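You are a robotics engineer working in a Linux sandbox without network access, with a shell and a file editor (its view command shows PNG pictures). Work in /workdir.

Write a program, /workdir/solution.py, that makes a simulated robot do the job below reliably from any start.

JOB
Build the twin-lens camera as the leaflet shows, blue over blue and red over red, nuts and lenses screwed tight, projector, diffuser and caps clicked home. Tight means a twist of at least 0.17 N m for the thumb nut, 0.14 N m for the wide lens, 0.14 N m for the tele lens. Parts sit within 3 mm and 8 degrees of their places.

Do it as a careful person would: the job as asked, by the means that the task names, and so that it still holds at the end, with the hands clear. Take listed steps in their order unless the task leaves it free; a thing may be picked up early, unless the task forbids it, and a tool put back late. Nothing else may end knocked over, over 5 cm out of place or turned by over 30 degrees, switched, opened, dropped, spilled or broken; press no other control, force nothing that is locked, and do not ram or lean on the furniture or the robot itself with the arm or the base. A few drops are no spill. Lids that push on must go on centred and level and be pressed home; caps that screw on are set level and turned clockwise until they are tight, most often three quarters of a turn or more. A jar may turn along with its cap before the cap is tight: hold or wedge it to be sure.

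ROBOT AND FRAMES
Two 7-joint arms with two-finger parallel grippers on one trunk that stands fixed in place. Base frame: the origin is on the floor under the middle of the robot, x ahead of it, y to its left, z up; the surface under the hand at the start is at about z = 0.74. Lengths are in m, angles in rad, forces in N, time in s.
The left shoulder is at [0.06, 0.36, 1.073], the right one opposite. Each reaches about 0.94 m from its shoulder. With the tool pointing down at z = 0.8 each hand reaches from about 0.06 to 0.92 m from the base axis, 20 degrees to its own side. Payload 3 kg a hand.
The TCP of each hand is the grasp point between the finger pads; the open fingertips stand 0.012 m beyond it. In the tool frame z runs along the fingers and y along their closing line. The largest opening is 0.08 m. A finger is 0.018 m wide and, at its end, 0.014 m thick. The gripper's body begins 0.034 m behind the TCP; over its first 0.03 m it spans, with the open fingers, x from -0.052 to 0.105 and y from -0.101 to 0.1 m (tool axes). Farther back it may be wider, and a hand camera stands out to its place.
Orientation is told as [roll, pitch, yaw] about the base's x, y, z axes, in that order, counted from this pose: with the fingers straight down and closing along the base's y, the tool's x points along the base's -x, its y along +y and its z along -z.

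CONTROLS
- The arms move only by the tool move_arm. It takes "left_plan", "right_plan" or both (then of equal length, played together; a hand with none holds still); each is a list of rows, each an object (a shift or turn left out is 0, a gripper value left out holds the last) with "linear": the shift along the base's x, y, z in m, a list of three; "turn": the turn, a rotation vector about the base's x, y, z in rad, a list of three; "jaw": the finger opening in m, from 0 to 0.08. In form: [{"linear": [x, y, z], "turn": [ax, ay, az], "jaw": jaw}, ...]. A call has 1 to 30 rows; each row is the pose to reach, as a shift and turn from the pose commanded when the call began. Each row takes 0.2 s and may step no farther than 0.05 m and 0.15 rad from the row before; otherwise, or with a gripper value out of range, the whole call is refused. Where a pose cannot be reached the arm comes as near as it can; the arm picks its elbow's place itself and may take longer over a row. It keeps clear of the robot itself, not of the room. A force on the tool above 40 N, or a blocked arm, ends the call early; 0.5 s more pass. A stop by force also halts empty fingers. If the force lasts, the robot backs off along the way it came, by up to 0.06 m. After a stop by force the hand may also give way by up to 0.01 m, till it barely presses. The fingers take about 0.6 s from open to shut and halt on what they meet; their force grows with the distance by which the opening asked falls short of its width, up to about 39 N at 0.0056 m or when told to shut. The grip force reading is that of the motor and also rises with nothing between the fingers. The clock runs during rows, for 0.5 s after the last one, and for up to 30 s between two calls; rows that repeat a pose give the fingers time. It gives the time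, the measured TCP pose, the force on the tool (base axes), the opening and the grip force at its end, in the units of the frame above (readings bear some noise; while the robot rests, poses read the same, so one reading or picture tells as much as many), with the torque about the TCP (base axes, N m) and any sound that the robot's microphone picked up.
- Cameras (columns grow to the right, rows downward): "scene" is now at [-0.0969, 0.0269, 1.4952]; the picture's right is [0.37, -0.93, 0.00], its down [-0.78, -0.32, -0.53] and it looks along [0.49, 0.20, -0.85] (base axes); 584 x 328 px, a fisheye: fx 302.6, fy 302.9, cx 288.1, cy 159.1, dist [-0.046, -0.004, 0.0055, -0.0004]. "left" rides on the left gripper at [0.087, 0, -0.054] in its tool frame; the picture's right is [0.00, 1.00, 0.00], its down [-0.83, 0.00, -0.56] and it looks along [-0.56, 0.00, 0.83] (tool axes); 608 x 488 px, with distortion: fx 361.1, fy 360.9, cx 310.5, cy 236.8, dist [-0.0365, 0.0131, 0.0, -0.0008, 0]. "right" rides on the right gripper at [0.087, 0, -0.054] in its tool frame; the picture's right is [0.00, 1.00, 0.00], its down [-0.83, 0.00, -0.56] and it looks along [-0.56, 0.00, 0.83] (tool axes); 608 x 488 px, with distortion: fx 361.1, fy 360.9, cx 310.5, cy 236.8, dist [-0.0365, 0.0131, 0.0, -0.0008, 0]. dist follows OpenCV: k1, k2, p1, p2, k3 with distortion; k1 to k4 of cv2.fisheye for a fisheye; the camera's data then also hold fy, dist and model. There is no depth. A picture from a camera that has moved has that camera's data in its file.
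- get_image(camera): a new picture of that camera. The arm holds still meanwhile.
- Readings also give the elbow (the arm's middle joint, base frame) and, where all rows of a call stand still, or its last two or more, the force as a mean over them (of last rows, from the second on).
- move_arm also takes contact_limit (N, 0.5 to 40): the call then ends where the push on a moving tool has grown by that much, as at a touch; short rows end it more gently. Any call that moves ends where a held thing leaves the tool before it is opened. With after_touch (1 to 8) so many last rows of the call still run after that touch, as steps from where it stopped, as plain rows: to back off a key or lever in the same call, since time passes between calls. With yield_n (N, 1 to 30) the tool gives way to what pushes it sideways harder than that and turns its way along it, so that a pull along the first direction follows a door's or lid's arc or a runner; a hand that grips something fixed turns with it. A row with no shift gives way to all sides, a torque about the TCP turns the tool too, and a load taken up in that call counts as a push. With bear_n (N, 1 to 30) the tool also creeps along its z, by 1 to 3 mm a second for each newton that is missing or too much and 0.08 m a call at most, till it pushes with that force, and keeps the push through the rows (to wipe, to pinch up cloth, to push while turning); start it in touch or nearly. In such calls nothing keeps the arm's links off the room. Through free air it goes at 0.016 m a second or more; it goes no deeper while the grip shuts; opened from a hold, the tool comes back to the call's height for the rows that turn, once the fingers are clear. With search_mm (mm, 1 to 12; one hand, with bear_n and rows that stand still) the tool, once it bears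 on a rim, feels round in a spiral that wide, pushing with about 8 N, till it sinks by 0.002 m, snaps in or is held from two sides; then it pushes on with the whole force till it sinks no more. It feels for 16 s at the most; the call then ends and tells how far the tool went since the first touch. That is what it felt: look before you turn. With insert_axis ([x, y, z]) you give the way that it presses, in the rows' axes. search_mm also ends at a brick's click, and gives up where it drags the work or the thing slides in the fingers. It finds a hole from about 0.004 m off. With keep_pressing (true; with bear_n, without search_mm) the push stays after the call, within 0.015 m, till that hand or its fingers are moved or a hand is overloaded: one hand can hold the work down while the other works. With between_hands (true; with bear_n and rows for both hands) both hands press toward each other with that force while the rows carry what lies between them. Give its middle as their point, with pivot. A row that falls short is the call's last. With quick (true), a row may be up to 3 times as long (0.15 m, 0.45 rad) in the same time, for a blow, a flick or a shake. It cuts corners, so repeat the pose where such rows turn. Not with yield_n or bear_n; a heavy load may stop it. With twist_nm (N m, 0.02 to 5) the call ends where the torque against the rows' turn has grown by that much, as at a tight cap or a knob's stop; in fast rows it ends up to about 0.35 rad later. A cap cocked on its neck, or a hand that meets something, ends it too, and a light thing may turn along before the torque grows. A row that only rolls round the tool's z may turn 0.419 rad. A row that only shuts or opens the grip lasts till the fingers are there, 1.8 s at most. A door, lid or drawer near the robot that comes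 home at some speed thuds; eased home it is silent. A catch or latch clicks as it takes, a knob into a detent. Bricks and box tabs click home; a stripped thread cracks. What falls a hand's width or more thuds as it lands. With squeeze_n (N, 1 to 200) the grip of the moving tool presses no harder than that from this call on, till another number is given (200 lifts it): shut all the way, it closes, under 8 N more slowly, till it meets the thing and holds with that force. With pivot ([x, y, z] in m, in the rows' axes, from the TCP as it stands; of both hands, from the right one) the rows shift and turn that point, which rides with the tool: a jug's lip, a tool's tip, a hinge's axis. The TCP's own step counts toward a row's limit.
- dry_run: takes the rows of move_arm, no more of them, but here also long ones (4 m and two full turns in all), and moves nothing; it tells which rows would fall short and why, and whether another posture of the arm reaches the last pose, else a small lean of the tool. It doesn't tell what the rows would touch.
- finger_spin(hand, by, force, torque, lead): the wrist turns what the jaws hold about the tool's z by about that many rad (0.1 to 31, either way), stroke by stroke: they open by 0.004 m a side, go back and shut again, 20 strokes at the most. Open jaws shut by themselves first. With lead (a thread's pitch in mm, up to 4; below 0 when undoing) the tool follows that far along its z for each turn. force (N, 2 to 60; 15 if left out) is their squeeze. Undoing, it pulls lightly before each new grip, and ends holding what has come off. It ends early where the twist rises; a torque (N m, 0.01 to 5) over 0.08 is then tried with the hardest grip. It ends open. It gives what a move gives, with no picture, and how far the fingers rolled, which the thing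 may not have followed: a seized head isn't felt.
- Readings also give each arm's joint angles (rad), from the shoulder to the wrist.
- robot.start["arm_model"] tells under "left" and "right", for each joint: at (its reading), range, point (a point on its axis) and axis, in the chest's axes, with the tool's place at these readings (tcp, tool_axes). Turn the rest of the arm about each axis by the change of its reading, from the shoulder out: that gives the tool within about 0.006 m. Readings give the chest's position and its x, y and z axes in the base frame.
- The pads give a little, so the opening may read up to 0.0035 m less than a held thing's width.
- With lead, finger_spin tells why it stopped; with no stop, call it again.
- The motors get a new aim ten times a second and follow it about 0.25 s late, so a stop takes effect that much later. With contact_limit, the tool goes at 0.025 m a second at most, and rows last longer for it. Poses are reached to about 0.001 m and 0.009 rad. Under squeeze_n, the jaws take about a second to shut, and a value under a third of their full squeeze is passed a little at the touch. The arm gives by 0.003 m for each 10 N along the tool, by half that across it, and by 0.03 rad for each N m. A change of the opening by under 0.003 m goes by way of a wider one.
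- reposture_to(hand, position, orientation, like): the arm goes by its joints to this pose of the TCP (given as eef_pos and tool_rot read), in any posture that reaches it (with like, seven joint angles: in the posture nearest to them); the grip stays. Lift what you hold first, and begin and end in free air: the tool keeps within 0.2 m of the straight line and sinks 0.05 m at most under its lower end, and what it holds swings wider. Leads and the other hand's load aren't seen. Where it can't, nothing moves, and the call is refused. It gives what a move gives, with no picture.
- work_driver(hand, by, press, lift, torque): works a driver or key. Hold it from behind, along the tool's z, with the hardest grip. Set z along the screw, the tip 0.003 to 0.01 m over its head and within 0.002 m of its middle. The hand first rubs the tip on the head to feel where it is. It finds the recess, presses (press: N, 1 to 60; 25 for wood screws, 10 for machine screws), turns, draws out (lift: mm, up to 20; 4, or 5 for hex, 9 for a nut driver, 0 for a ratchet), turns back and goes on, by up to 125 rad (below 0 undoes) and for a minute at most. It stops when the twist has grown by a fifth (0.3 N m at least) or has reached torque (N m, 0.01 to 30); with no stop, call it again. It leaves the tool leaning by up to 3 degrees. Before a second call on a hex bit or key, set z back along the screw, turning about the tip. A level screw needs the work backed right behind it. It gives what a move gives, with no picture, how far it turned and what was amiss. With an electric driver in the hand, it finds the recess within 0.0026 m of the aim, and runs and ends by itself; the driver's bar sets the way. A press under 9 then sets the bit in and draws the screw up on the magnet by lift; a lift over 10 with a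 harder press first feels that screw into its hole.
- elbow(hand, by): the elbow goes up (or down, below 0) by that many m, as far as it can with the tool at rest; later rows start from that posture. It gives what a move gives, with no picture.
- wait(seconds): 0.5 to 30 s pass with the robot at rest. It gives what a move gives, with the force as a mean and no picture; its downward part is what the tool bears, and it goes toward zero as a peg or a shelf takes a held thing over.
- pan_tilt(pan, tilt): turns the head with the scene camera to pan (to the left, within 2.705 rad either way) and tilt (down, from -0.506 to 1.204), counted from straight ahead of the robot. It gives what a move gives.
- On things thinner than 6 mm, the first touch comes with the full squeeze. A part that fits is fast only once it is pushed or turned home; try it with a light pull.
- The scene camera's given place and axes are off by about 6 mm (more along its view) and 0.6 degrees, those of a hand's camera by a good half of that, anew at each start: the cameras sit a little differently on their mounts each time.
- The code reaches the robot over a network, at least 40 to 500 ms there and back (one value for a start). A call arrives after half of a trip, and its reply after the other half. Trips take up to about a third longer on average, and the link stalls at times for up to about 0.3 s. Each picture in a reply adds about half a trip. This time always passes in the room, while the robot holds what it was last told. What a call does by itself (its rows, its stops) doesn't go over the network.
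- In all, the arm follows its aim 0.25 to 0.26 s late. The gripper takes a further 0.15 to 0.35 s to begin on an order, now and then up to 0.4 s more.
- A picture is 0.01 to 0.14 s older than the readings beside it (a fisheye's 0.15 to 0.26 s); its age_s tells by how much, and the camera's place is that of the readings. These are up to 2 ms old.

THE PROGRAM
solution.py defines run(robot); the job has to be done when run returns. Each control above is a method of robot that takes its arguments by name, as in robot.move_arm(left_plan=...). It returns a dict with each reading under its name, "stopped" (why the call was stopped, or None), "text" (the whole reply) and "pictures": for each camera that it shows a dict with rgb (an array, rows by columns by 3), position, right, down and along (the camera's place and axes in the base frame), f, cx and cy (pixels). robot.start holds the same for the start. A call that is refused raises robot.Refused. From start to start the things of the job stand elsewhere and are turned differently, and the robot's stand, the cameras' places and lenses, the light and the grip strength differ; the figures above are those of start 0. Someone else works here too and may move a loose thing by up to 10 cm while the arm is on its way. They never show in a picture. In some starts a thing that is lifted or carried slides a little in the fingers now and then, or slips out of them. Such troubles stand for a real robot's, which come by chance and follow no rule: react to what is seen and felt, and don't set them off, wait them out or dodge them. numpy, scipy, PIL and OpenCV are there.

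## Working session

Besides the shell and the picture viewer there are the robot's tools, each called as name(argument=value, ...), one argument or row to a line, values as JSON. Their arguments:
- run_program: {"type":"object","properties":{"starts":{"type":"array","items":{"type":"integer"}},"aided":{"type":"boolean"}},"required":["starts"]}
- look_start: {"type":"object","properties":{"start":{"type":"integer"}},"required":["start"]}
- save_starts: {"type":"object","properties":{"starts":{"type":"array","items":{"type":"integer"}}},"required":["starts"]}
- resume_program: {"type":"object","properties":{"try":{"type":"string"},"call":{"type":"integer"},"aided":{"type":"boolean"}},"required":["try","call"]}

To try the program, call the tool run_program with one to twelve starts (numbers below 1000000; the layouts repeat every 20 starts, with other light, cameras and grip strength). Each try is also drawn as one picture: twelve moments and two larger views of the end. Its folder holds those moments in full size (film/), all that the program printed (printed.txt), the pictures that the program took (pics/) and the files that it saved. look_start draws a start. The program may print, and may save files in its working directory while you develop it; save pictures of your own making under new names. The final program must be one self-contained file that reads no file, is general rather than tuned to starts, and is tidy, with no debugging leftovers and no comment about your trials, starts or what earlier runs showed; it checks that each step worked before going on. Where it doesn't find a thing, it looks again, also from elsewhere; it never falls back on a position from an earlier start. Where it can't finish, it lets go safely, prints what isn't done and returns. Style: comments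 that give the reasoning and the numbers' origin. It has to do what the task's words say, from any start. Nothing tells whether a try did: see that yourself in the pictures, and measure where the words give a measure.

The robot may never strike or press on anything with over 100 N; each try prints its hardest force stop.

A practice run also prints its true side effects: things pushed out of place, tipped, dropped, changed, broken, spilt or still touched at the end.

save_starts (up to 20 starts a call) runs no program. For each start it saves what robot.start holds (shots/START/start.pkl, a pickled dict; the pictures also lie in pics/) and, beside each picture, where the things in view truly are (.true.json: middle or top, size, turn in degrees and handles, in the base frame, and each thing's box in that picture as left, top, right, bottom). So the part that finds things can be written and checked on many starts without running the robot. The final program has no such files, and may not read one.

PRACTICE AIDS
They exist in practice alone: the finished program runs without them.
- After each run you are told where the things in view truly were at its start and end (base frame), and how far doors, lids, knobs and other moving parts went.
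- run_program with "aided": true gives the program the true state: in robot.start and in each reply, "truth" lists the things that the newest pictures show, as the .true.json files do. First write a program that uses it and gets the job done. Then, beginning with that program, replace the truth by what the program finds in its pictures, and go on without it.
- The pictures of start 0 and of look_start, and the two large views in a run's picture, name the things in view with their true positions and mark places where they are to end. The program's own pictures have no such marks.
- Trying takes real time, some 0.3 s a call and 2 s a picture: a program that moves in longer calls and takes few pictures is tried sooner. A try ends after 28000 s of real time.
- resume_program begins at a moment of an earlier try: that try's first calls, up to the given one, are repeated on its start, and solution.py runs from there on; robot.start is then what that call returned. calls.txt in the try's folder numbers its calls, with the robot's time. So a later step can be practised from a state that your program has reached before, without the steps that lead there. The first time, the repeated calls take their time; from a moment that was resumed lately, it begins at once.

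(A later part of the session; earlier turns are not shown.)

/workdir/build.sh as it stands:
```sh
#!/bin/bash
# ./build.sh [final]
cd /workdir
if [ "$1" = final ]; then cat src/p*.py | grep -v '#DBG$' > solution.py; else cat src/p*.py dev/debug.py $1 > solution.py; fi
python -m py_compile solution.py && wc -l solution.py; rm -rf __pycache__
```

resume_program(
  try="041_start160",
  call=237,
  aided=true,
)

```text
start 160: the program ran to its end; ended at 518 s after 83 calls; force stops 0; side effects: none; picture: runs/042_start160/film.png
truly, at the start (base frame, m): camera base middle [0.451, 0.345, 0.771], turned -79.0 degrees; sensor board middle [0.389, 0.515, 0.747], turned 156.0 degrees; filter cell middle [0.673, 0.369, 0.747], turned 92.0 degrees; light baffle middle [0.473, 0.534, 0.751], turned -146.0 degrees; spacer middle [0.642, -0.172, 0.755], turned 45.0 degrees; sensor board middle [0.674, 0.262, 0.747], turned -57.0 degrees; filter cell middle [0.471, 0.603, 0.747], turned -113.0 degrees; light baffle middle [0.55, 0.546, 0.751], turned 112.0 degrees; spacer middle [0.499, 0.101, 0.755], turned 10.0 degrees; front plate middle [0.655, 0.513, 0.759], turned -88.0 degrees; thumb nut middle [0.548, 0.029, 0.747], turned -106.0 degrees; thumb nut middle [0.583, -0.062, 0.747], turned -129.0 degrees; dot projector middle [0.691, -0.233, 0.753], turned 89.0 degrees; diffuser middle [0.612, 0.235, 0.749], turned 86.0 degrees; wide lens middle [0.701, -0.045, 0.76], turned 91.0 degrees; lens cap middle [0.49, -0.211, 0.746], turned -66.0 degrees
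truly, at the end (base frame, m): camera base middle [0.45, 0.345, 0.771], turned -80.0 degrees; sensor board middle [0.441, 0.393, 0.769], turned 100.0 degrees; filter cell middle [0.458, 0.297, 0.778], turned -24.0 degrees; light baffle middle [0.473, 0.534, 0.751], turned -146.0 degrees; spacer middle [0.642, -0.172, 0.755], turned 45.0 degrees; sensor board middle [0.459, 0.296, 0.769], turned -80.0 degrees; filter cell middle [0.44, 0.393, 0.778], turned -97.0 degrees; light baffle middle [0.55, 0.546, 0.751], turned 112.0 degrees; spacer middle [0.499, 0.101, 0.755], turned 10.0 degrees; front plate middle [0.655, 0.513, 0.759], turned -88.0 degrees; thumb nut middle [0.548, 0.029, 0.747], turned -106.0 degrees; thumb nut middle [0.583, -0.062, 0.747], turned -129.0 degrees; dot projector middle [0.691, -0.233, 0.753], turned 89.0 degrees; diffuser middle [0.612, 0.235, 0.749], turned 86.0 degrees; wide lens middle [0.701, -0.045, 0.76], turned 91.0 degrees; lens cap middle [0.49, -0.211, 0.746], turned -66.0 degrees
[14 403s]   work [-0.1  0.3  0. ] -0.0005 0.75 0.88 T[ 0.   0.1 -0.1]yaw-0
[14 403s] seek filter [460. 298.] 0.7 [459.3 295.8 782.3] 93 T[-0.3  0.2 -1.3]tilt90
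[14 403s] == filter 50
[14 403s]   shift left filter 93 [   0.   -11.5 -125. ] 19.400000000000002 [52.1 57.4  1. ]
[17 416s]   pick filter [-0.3  0.3  0. ] 0.6 T[-0.1 -0.2 -1.3]tilt90
[20 418s]   pick filter [0.2 0.4 0. ] 0.54 T[-0.2 -0.6 -1.3]tilt90
[30 429s]   held [-10.6   0.6   9.7] 0.0185 T[-1.2 -0.6 -1.3]tilt90
[31 431s]   set down left filter [569.9 329.9 762.3] [  0.   51.6 -65.1] 0.59 True
[33 436s]   unwind left -0.44 -> -0.173 [ 0.1  0.  -0.2  0.   0.  -2. ]
[49 467s]   work [-0.3  0.3  0. ] 0.0035 0.75 0.84 T[ 0.3 -0.1 -0.1]yaw-0
[49 467s] seek filter [564. 326.] 0.87 [568.9 329.5 746.7] 0 T[ 0.1 -0.5  0.3]tilt180
[52 481s]   pick filter [-0.5 -0.2  0. ] 0.95 T[ 0.5 -0.3  0. ]tilt180
[55 483s]   pick filter [0.1 0.  0. ] 0.97 T[ 0.4 -0.3  0. ]tilt180
[67 495s]   pick filter [-0.5 -1.1  0. ] 0.99 T[-0.2 -0.2  0. ]tilt180
[67 495s]   held [-0.1 -0.1 20.5] 0.0187 T[-0.2 -0.2  0. ]tilt180
[72 502s]   grip [ 0.4 -0.  -0.2] [-0.   0.9  0. ] 0.78 0.99 T[-0.4  0.1  0.2]tilt180 T[-0.2 -0.1 -0. ]tilt180
[72 502s]   work [ 0.2 -0.4  0. ] -0.0061 0.62 0.93 T[ 0.2  0.3 -0.1]yaw0
[72 502s]   host [-0.6  0.4  0. ] 0.0008 0.81
[76 507s]   aim T[-0.2  0.3  0.2]tilt180 T[ 0.2  0.3 -0.1]yaw0
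[77 509s]   touch 0.1  T[ 0.4 -0.5  0.2]tilt180
[81 513s]   work [ 0. -0.  0.] 0.0022 0.74 0.92 T[ 0.1  0.3 -0.1]yaw-0
[81 513s]   confirm filter [-0.1  0.8  0. ] 0.0 0.73 0.98 T[-0.3  0.4  0.3]tilt180 T[-0.5  1.2  0.3]tilt180
[83 518s]   unwind left -0.36 -> -0.01 [-0.1  0.4 -0.1  0.   2.   0. ]
The camera is built.
[83 518s] real time 288 cpu 19
```

resume_program(
  try="041_start161",
  call=152,
  aided=true,
)

```text
start 161: the program ran to its end; ended at 344 s after 66 calls; force stops 0; side effects: none; picture: runs/043_start161/film.png
truly, at the start (base frame, m): camera base middle [0.57, 0.047, 0.771], turned -92.0 degrees; sensor board middle [0.484, 0.361, 0.747], turned 110.0 degrees; filter cell middle [0.541, 0.241, 0.747], turned 115.0 degrees; light baffle middle [0.406, 0.118, 0.751], turned -29.0 degrees; spacer middle [0.701, 0.043, 0.755], turned -13.0 degrees; sensor board middle [0.443, 0.44, 0.747], turned -153.0 degrees; filter cell middle [0.651, 0.083, 0.747], turned -154.0 degrees; light baffle middle [0.487, 0.108, 0.751], turned -102.0 degrees; spacer middle [0.692, -0.133, 0.755], turned -95.0 degrees; front plate middle [0.696, 0.358, 0.759], turned -77.0 degrees; thumb nut middle [0.374, -0.148, 0.747], turned -164.0 degrees; thumb nut middle [0.627, -0.103, 0.747], turned -30.0 degrees; dot projector middle [0.445, 0.049, 0.753], turned 57.0 degrees; diffuser middle [0.464, -0.101, 0.749], turned -105.0 degrees; wide lens middle [0.601, -0.18, 0.76], turned 128.0 degrees; lens cap middle [0.685, -0.283, 0.746], turned -79.0 degrees
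truly, at the end (base frame, m): camera base middle [0.57, 0.047, 0.771], turned -92.0 degrees; sensor board middle [0.571, 0.097, 0.769], turned 88.0 degrees; filter cell middle [0.541, 0.241, 0.747], turned 115.0 degrees; light baffle middle [0.406, 0.118, 0.751], turned -29.0 degrees; spacer middle [0.701, 0.043, 0.755], turned -13.0 degrees; sensor board middle [0.569, -0.002, 0.769], turned -91.0 degrees; filter cell middle [0.651, 0.083, 0.747], turned -154.0 degrees; light baffle middle [0.483, 0.106, 0.751], turned -100.0 degrees; spacer middle [0.692, -0.133, 0.755], turned -95.0 degrees; front plate middle [0.696, 0.358, 0.759], turned -77.0 degrees; thumb nut middle [0.374, -0.148, 0.747], turned -164.0 degrees; thumb nut middle [0.627, -0.103, 0.747], turned -30.0 degrees; dot projector middle [0.445, 0.049, 0.753], turned 57.0 degrees; diffuser middle [0.464, -0.101, 0.749], turned -105.0 degrees; wide lens middle [0.601, -0.18, 0.76], turned 128.0 degrees; lens cap middle [0.685, -0.283, 0.746], turned -79.0 degrees
[14 245s]   work [ 0.2 -0.1  0. ] 0.0017 0.91 0.9 T[-0.1 -0.3 -0.1]yaw-0
[14 245s] seek board [512. 134.] 0.74 [509.6 134.3 746.7] 0 T[ 0.4 -0.3  0.3]yaw-0
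[14 245s] == board 50
[14 245s]   shift right board 0 [ 0.   0.  25.3] 26.6 [0. 0. 1.]
[18 280s]   pick board [0.3 0.2 0. ] 0.84 T[ 0.1 -0.4  0. ]yaw-0
[18 280s]   shift right board 0 [ 0.   0.  25.1] 26.6 [0. 0. 1.]
[21 285s]   pick board [-0.2 -0.1  0. ] 0.84 T[ 0.3 -0.3  0. ]yaw-0
[24 288s]   pick board [0.4 0.1 0. ] 0.9 T[-0.1 -0.4  0. ]yaw-0
[31 294s]   pick board [-0.3  0.4  0. ] 0.86 T[0.2 0.2 0. ]yaw0
[31 294s]   held [ 0.2  0.1 14.9] 0.0261 T[0.2 0.2 0. ]yaw0
[32 296s]   set down right board [456.  194.2 755. ] [ 0.   0.  99.4] 0.0 True
[34 300s]   unwind right 0.38 -> 0.106 [ 0.1  0.3  0.4 -2.  -1.   0. ]
[42 316s]   pick board [-0.3 -0.6  0. ] 0.89 T[ 0.1 -0.5  0. ]yaw-0
[45 318s]   pick board [0.7 0.3 0. ] 0.92 T[-0.6 -0.8  0. ]yaw-1
[53 325s]   pick board [-0.4 -0.1  0. ] 0.91 T[-0.2 -0.7  0. ]yaw-0
[53 325s]   held [-0.3 -0.2 17.8] 0.0259 T[-0.2 -0.7  0. ]yaw-0
[59 334s]   grip [-0.  -0.   0.1] [ 0.   0.5 -0.3] 0.87 0.83 T[-0.5 -0.2 -0.4]yaw1 T[-0.5 -0.1 -0.3]yaw0
[59 334s]   work [ 0.  -0.1  0. ] 0.0007 0.92 0.91 T[-0.2 -0.3 -0.1]yaw-0
[59 334s]   host [-0.   0.1  0. ] 0.0001 0.95
[60 335s]   aim T[0.4 0.4 0.1]yaw0 T[-0.2 -0.4 -0.1]yaw-0
[61 337s]   touch 0.1  T[-0.2  0.5 -0.1]yaw1
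[65 340s]   work [-0.2  0.1  0. ] -0.0006 0.93 0.95 T[ 0.  -0.5 -0.1]yaw-0
[65 340s]   confirm board [0.2 0.5 0. ] 0.0039 0.84 0.95 T[0.3 0.1 0. ]yaw0 T[0.5 0.5 0. ]yaw1
The camera is built.
[66 344s] real time 195 cpu 34
```

resume_program(
  try="041_start168",
  call=426,
  aided=true,
)

```text
start 168: the program ran to its end; ended at 890 s after 80 calls; force stops 0; side effects: none; picture: runs/044_start168/film.png
truly, at the start (base frame, m): camera base middle [0.545, 0.045, 0.771], turned -97.0 degrees; sensor board middle [0.406, 0.291, 0.747], turned 108.0 degrees; filter cell middle [0.438, 0.144, 0.747], turned -54.0 degrees; light baffle middle [0.755, 0.434, 0.751], turned 60.0 degrees; spacer middle [0.442, -0.1, 0.755], turned -56.0 degrees; sensor board middle [0.496, 0.206, 0.747], turned 22.0 degrees; filter cell middle [0.524, 0.339, 0.747], turned 165.0 degrees; light baffle middle [0.652, 0.177, 0.751], turned -148.0 degrees; spacer middle [0.717, -0.328, 0.755], turned 2.0 degrees; front plate middle [0.621, 0.377, 0.759], turned -83.0 degrees; thumb nut middle [0.764, -0.277, 0.747], turned -167.0 degrees; thumb nut middle [0.69, 0.075, 0.747], turned 100.0 degrees; dot projector middle [0.631, -0.025, 0.753], turned 76.0 degrees; diffuser middle [0.413, -0.25, 0.749], turned -3.0 degrees; wide lens middle [0.668, -0.184, 0.76], turned 78.0 degrees; lens cap middle [0.524, -0.329, 0.746], turned 67.0 degrees
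truly, at the end (base frame, m): camera base middle [0.538, 0.045, 0.771], turned -98.0 degrees; sensor board middle [0.53, -0.005, 0.769], turned 82.0 degrees; filter cell middle [0.546, 0.095, 0.778], turned -57.0 degrees; light baffle middle [0.53, -0.005, 0.775], turned -53.0 degrees; spacer middle [0.552, 0.142, 0.773], turned 108.0 degrees; sensor board middle [0.546, 0.095, 0.769], turned 82.0 degrees; filter cell middle [0.53, -0.005, 0.778], turned 129.0 degrees; light baffle middle [0.546, 0.095, 0.775], turned 101.0 degrees; spacer middle [0.717, -0.328, 0.755], turned 2.0 degrees; front plate middle [0.621, 0.377, 0.759], turned -83.0 degrees; thumb nut middle [0.764, -0.277, 0.747], turned -167.0 degrees; thumb nut middle [0.69, 0.075, 0.747], turned 100.0 degrees; dot projector middle [0.538, 0.045, 0.773], turned 49.0 degrees; diffuser middle [0.413, -0.25, 0.749], turned -3.0 degrees; wide lens middle [0.668, -0.184, 0.76], turned 78.0 degrees; lens cap middle [0.524, -0.329, 0.746], turned 67.0 degrees
[9 747s]   unwind left -0.37 -> 0.049 [ 0.   0.1  0.1  0.  -2.   0. ]
[14 758s]   unwind left 0.41 -> 0.017 [0.5 0.  0.  2.  0.  5. ]
[16 759s]   work [-0.1 -0.5  0. ] -0.0003 0.87 0.9 T[ 0.7  0.7 -0.1]yaw0
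[16 759s] seek spacer [544. 126.] 0.94 [543.1 136.3 765.4] 89 T[-0.1 -0.3  0.6]tilt90
[16 759s] == spacer -98
[16 759s]   shift left spacer 89 [  0.  -11.5 -77.6] 15.4 [65.3 56.9  1. ]
[19 776s]   pick spacer [ 0.2 -0.2  0. ] 0.76 T[-0.4 -0.   0.6]tilt90
[22 778s]   pick spacer [ 0.1 -0.1  0. ] 0.61 T[-0.4  0.1  0.6]tilt90
[30 788s]   held [-3.3 -0.   8.4] 0.0148 T[-0.4  0.1  0.6]tilt90
[31 789s]   set down left spacer [441.  184.4 777.5] [ 0.  65.3 67.4] 0.57 True
[34 798s]   unwind left -0.59 -> -0.08 [ 0.1  0.5  0.2  3.   0.  -1. ]
[50 833s]   unwind left -0.35 -> 0.01 [ 0.6  0.2 -0.1  0.   0.   4. ]
[52 834s]   work [0.1 0.  0. ] 0.0008 0.82 0.92 T[ 0.5  0.6 -0.1]yaw0
[52 834s] seek spacer [444. 186.] 0.81 [442.  184.8 754.7] 0 T[0.  0.2 0.3]
[55 848s]   pick spacer [ 0.  -0.1  0. ] 0.95 T[-0.   0.3 -0. ]
[58 851s]   pick spacer [-0.   0.4  0. ] 0.95 T[ 0.  -0.1 -0. ]
[67 860s]   pick spacer [ 0.6 -0.3  0. ] 0.89 T[-0.6  0.2 -0. ]
[67 860s]   held [-0.2  0.2 26.1] 0.0153 T[-0.6  0.2 -0. ]
[72 868s]   grip [ 0.2 -0.   0. ] [0.  0.5 0. ] 0.76 0.85 T[-0.6  0.3  0.2] T[-0.6  0.2  0.2]
[72 868s]   work [0.1 0.3 0. ] -0.001 0.74 0.95 T[ 0.4  0.3 -0.1]yaw0
[72 868s]   host [0.1 0.2 0. ] 0.0006 0.71
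[73 870s]   aim T[-0.3  0.6 -0.2] T[ 0.3  0.1 -0.1]yaw0
[74 876s]   touch 4.6  T[-0.4  0.7  0.4]
[75 882s]   STOP stopped in row 2 (left hand): it sank and bears again, or is held from two sides; the commanded pose is now the measured one [552.3 142.2 783.7   0.5   0.  -74.4]
[75 882s]   search -0.4  T[-0.4 -0.1  0.4]
[79 886s]   work [-1.6 -0.1  0. ] 0.0183 0.68 0.76 T[-0.1 -0.8 -0.1]yaw0
[79 886s]   confirm spacer [ 0.2 -0.5  0. ] 0.0 0.59 0.9 T[-0.4 -0.3 -0. ] T[-0.2 -0.8 -0. ]
The camera is built.
[80 890s] real time 554 cpu 20
```

resume_program(
  try="041_start169",
  call=352,
  aided=true,
)

```text
start 169: the program ran to its end; ended at 793 s after 73 calls; force stops 0; side effects: none; picture: runs/045_start169/film.png
truly, at the start (base frame, m): camera base middle [0.492, -0.064, 0.771], turned -75.0 degrees; sensor board middle [0.391, 0.121, 0.747], turned -148.0 degrees; filter cell middle [0.736, 0.277, 0.747], turned 78.0 degrees; light baffle middle [0.4, 0.463, 0.751], turned 140.0 degrees; spacer middle [0.558, 0.196, 0.755], turned -59.0 degrees; sensor board middle [0.488, 0.34, 0.747], turned 173.0 degrees; filter cell middle [0.539, 0.241, 0.747], turned -82.0 degrees; light baffle middle [0.394, 0.253, 0.751], turned 25.0 degrees; spacer middle [0.524, -0.223, 0.755], turned -169.0 degrees; front plate middle [0.609, 0.361, 0.759], turned -83.0 degrees; thumb nut middle [0.462, -0.332, 0.747], turned 174.0 degrees; thumb nut middle [0.653, -0.192, 0.747], turned 2.0 degrees; dot projector middle [0.679, -0.027, 0.753], turned -96.0 degrees; diffuser middle [0.442, -0.247, 0.749], turned -58.0 degrees; wide lens middle [0.55, 0.114, 0.76], turned -13.0 degrees; lens cap middle [0.583, -0.254, 0.746], turned -87.0 degrees
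truly, at the end (base frame, m): camera base middle [0.493, -0.064, 0.771], turned -75.0 degrees; sensor board middle [0.48, -0.016, 0.769], turned -75.0 degrees; filter cell middle [0.506, -0.113, 0.778], turned 90.0 degrees; light baffle middle [0.4, 0.463, 0.751], turned 140.0 degrees; spacer middle [0.558, 0.196, 0.755], turned -59.0 degrees; sensor board middle [0.506, -0.113, 0.769], turned -75.0 degrees; filter cell middle [0.48, -0.015, 0.778], turned -118.0 degrees; light baffle middle [0.394, 0.253, 0.751], turned 25.0 degrees; spacer middle [0.524, -0.223, 0.755], turned -169.0 degrees; front plate middle [0.609, 0.361, 0.759], turned -83.0 degrees; thumb nut middle [0.462, -0.332, 0.747], turned 174.0 degrees; thumb nut middle [0.653, -0.192, 0.747], turned 2.0 degrees; dot projector middle [0.679, -0.027, 0.753], turned -96.0 degrees; diffuser middle [0.442, -0.247, 0.749], turned -58.0 degrees; wide lens middle [0.55, 0.114, 0.76], turned -13.0 degrees; lens cap middle [0.583, -0.254, 0.746], turned -87.0 degrees
[9 682s]   unwind left -0.57 -> -0.079 [ 0.5  0.4  0.1  1.  -2.   4. ]
[14 693s]   unwind left 0.52 -> 0.113 [-0.2  0.  -0.1 -2.  -5.   2. ]
[16 694s] seek filter [808. 262.] 0.85 [816.  260.5 747.7] 8 T[ 0.   0.5 -0.7]
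[16 694s] == filter 50
[16 694s]   shift left filter 8 [  0.  -28.6 -90. ] 19.400000000000002 [-21.8   7.6   1. ]
[21 713s]   pick filter [-0.2  0.3  0. ] 0.28 T[ 0.2  0.2 -0.7]
[24 715s]   pick filter [0.2 0.1 0. ] 0.5 T[ 0.   0.1 -0.7]
[31 724s]   held [ 4.4  1.  20.2] 0.0187 T[-1.   0.1 -0.7]
[32 726s]   set down left filter [773.2 331.6 760.9] [  0.  -21.2 -30.2] 0.07 True
[43 748s]   pick filter [-1.4 -1.1  0. ] 0.97 T[ 0.5 -0.2  0. ]
[46 751s]   pick filter [ 0. -0.  0.] 0.98 T[ 0.4 -0.2  0. ]
[56 762s]   pick filter [ 0.1 -0.1  0. ] 0.98 T[ 0.4 -0.1  0. ]
[56 762s]   held [-0.1  0.  20.7] 0.0184 T[ 0.4 -0.1  0. ]
[63 777s]   grip [ 0.4 -0.  -0.3] [-0.  -0.5 -0. ] 0.69 0.93 T[-0.1 -0.5 -0.2] T[-0.1 -1.  -0.5]
[63 777s]   work [0.1 0.1 0. ] 0.001 0.5 0.84 T[-0.  -0.5 -0.1]yaw1
[63 777s]   host [-0.1 -0.6  0. ] 0.0006 0.69
[67 783s]   aim T[-0.  -0.2 -0.4]tilt1 T[-0.  -0.5 -0.1]yaw1
[68 784s]   touch 0.3  T[ 0.5 -0.5 -0. ]
[72 788s]   work [-0.2 -0.1  0. ] 0.0034 0.54 0.84 T[ 0.2 -0.4 -0.1]yaw0
[72 788s]   confirm filter [ 0.5 -0.5  0. ] 0.0 0.61 0.94 T[-0.1  0.4  0.3] T[ 0.4 -0.1  0.3]
The camera is built.
[73 793s] real time 374 cpu 12
```

```bash
cd /workdir; cat /tmp/inj.py; cat dev/digest.sh; cat dev/t_218.py | head -30
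```

```text
# ---- development only: lets parts fall in mid-move, like a slip
INJ = {"p": 0.0, "max": 99, "n": 0, "last": None}
_getattr = Log.__getattr__
def _inj(s, name):
    g = _getattr(s, name)
    if name != "move_arm": return g
    def h(**k):
        side = "left" if "left_plan" in k else "right"; rows = k[side + "_plan"]; last = INJ["last"]
        if "rng" not in INJ: INJ["rng"] = np.random.default_rng(int(abs(s.start["left_eef_pos"][0] * 1e4 + s.start["right_eef_pos"][1] * 1e6)) + INJ.get("seed", 0))
        rng = INJ["rng"]
        held = last and last[side + "_opening"] > 0.01 and last[side + "_grasp_force"] > 10
        if (held and len(k) == 1 and len(rows) >= 4 and "jaw" not in rows[0] and INJ["n"] < INJ["max"]
                and max(flat(r.get("linear", (0, 0, 0))) for r in rows) > 0.04 and INJ.get("ok", lambda: True)() and rng.random() < INJ["p"]):
            INJ["n"] += 1
            r = max(0, len(rows) - int(rng.integers(2, 7))); w = last[side + "_opening"] + 0.012
            rows = [dict(row) for row in rows[:r + 4]]
            while len(rows) < r + 4: rows.append(dict(rows[-1]))
            for row in rows[r:]: row["jaw"] = min(w, 0.08)
            g(**{side + "_plan": rows[:30]})
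            out = g(**{side + "_plan": [{"jaw": 0}]})
            out["stopped"] = "injected slip"
            dbg("INJECTED at row", r, "of", len(k[side + "_plan"]))
        else:
            out = g(**k)
        INJ["last"] = out
        return out
    return h
Log.__getattr__ = _inj
INJ["p"], INJ["max"] = 0.3, 5; DBG["limit"] = 4200
_lu = Job.line_up
def line_up(self, step):
    INJ["in"] = True
    try: return _lu(self, step)
    finally: INJ["in"] = False
Job.line_up = line_up
INJ["ok"] = lambda: INJ.get("in")
#!/bin/bash
# troubles of runs
for r in "$@"; do echo "#### $r"; grep -v -e unwind -e stock -e ' wrong' -e '  host' -e '  work' -e '  pick' -e '  aim' -e 'it sank' -e '  stroke' -e '  held' -e '  confirm' -e '  grip' -e '  touch' -e '  search' -e '  press' -e '== ' -e 'set down' -e tighten -e 'seek .* \[\]' $r/printed.txt | cut -c1-230 | uniq | head -${N:-25}; done
from t_case import *
def picview(run,n,mount=(.0012,-.0422,-.0951,0,0,0),opening=.08):
    f=glob.glob('/workdir/runs/%s/pics/%03d_*.json'%(run,n))[0]; p=json.load(open(f)); p['rgb']=cv2.imread(f[:-5]+'.png')[...,::-1]
    A=camera_axes(p); m=np.array(mount); T=A@np.array([[0,1,0],[-.83,0,-.56],[-.56,0,.83]])
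    return View(p,fingers(np.array(p['position'])-A@m[:3],Rotation.from_matrix(T).as_matrix(),opening),m)
def make():
    job=state('/tmp/res158.pkl'); B=Thing('base',[.537,.202,.74],rz(np.radians(-94)))
    job.work=[t.within(job.work[0]).on(B) for t in job.work[:11]]
    V=[picview('039_start218',n) for n in (577,580,585)]
    job.loose=elect([s for v in V for s in detect(v,SEEDS,.74)],['tele','wide','red cap','blue cap','diffuser'])
    nut=Thing('nut',[.558,.066,.754],spin([np.pi,0,0])); job.loose.append(nut)
    return job,nut
if __name__=='__main__':
    job,nut=make()
    for t in job.loose+job.work[:1]: print(t.kind,t.position*1000,footprint_gap(t,nut.middle)*1000)
    for a in job.arms: print(a.side,[(round(m,2),np.degrees(p[3:]),w) for m,p,w in job.rescues(a,nut)[:2]])
    for t in list(job.loose[:-1]):
        job.loose.remove(t); print('without',t.kind,[len(job.rescues(a,nut)) for a in job.arms]); job.loose.insert(0,t)
    print([t.kind for t in job.hindrances(nut)])
```

```bash
cd /workdir && ./build.sh /tmp/inj.py
```

```text
2095 solution.py
```

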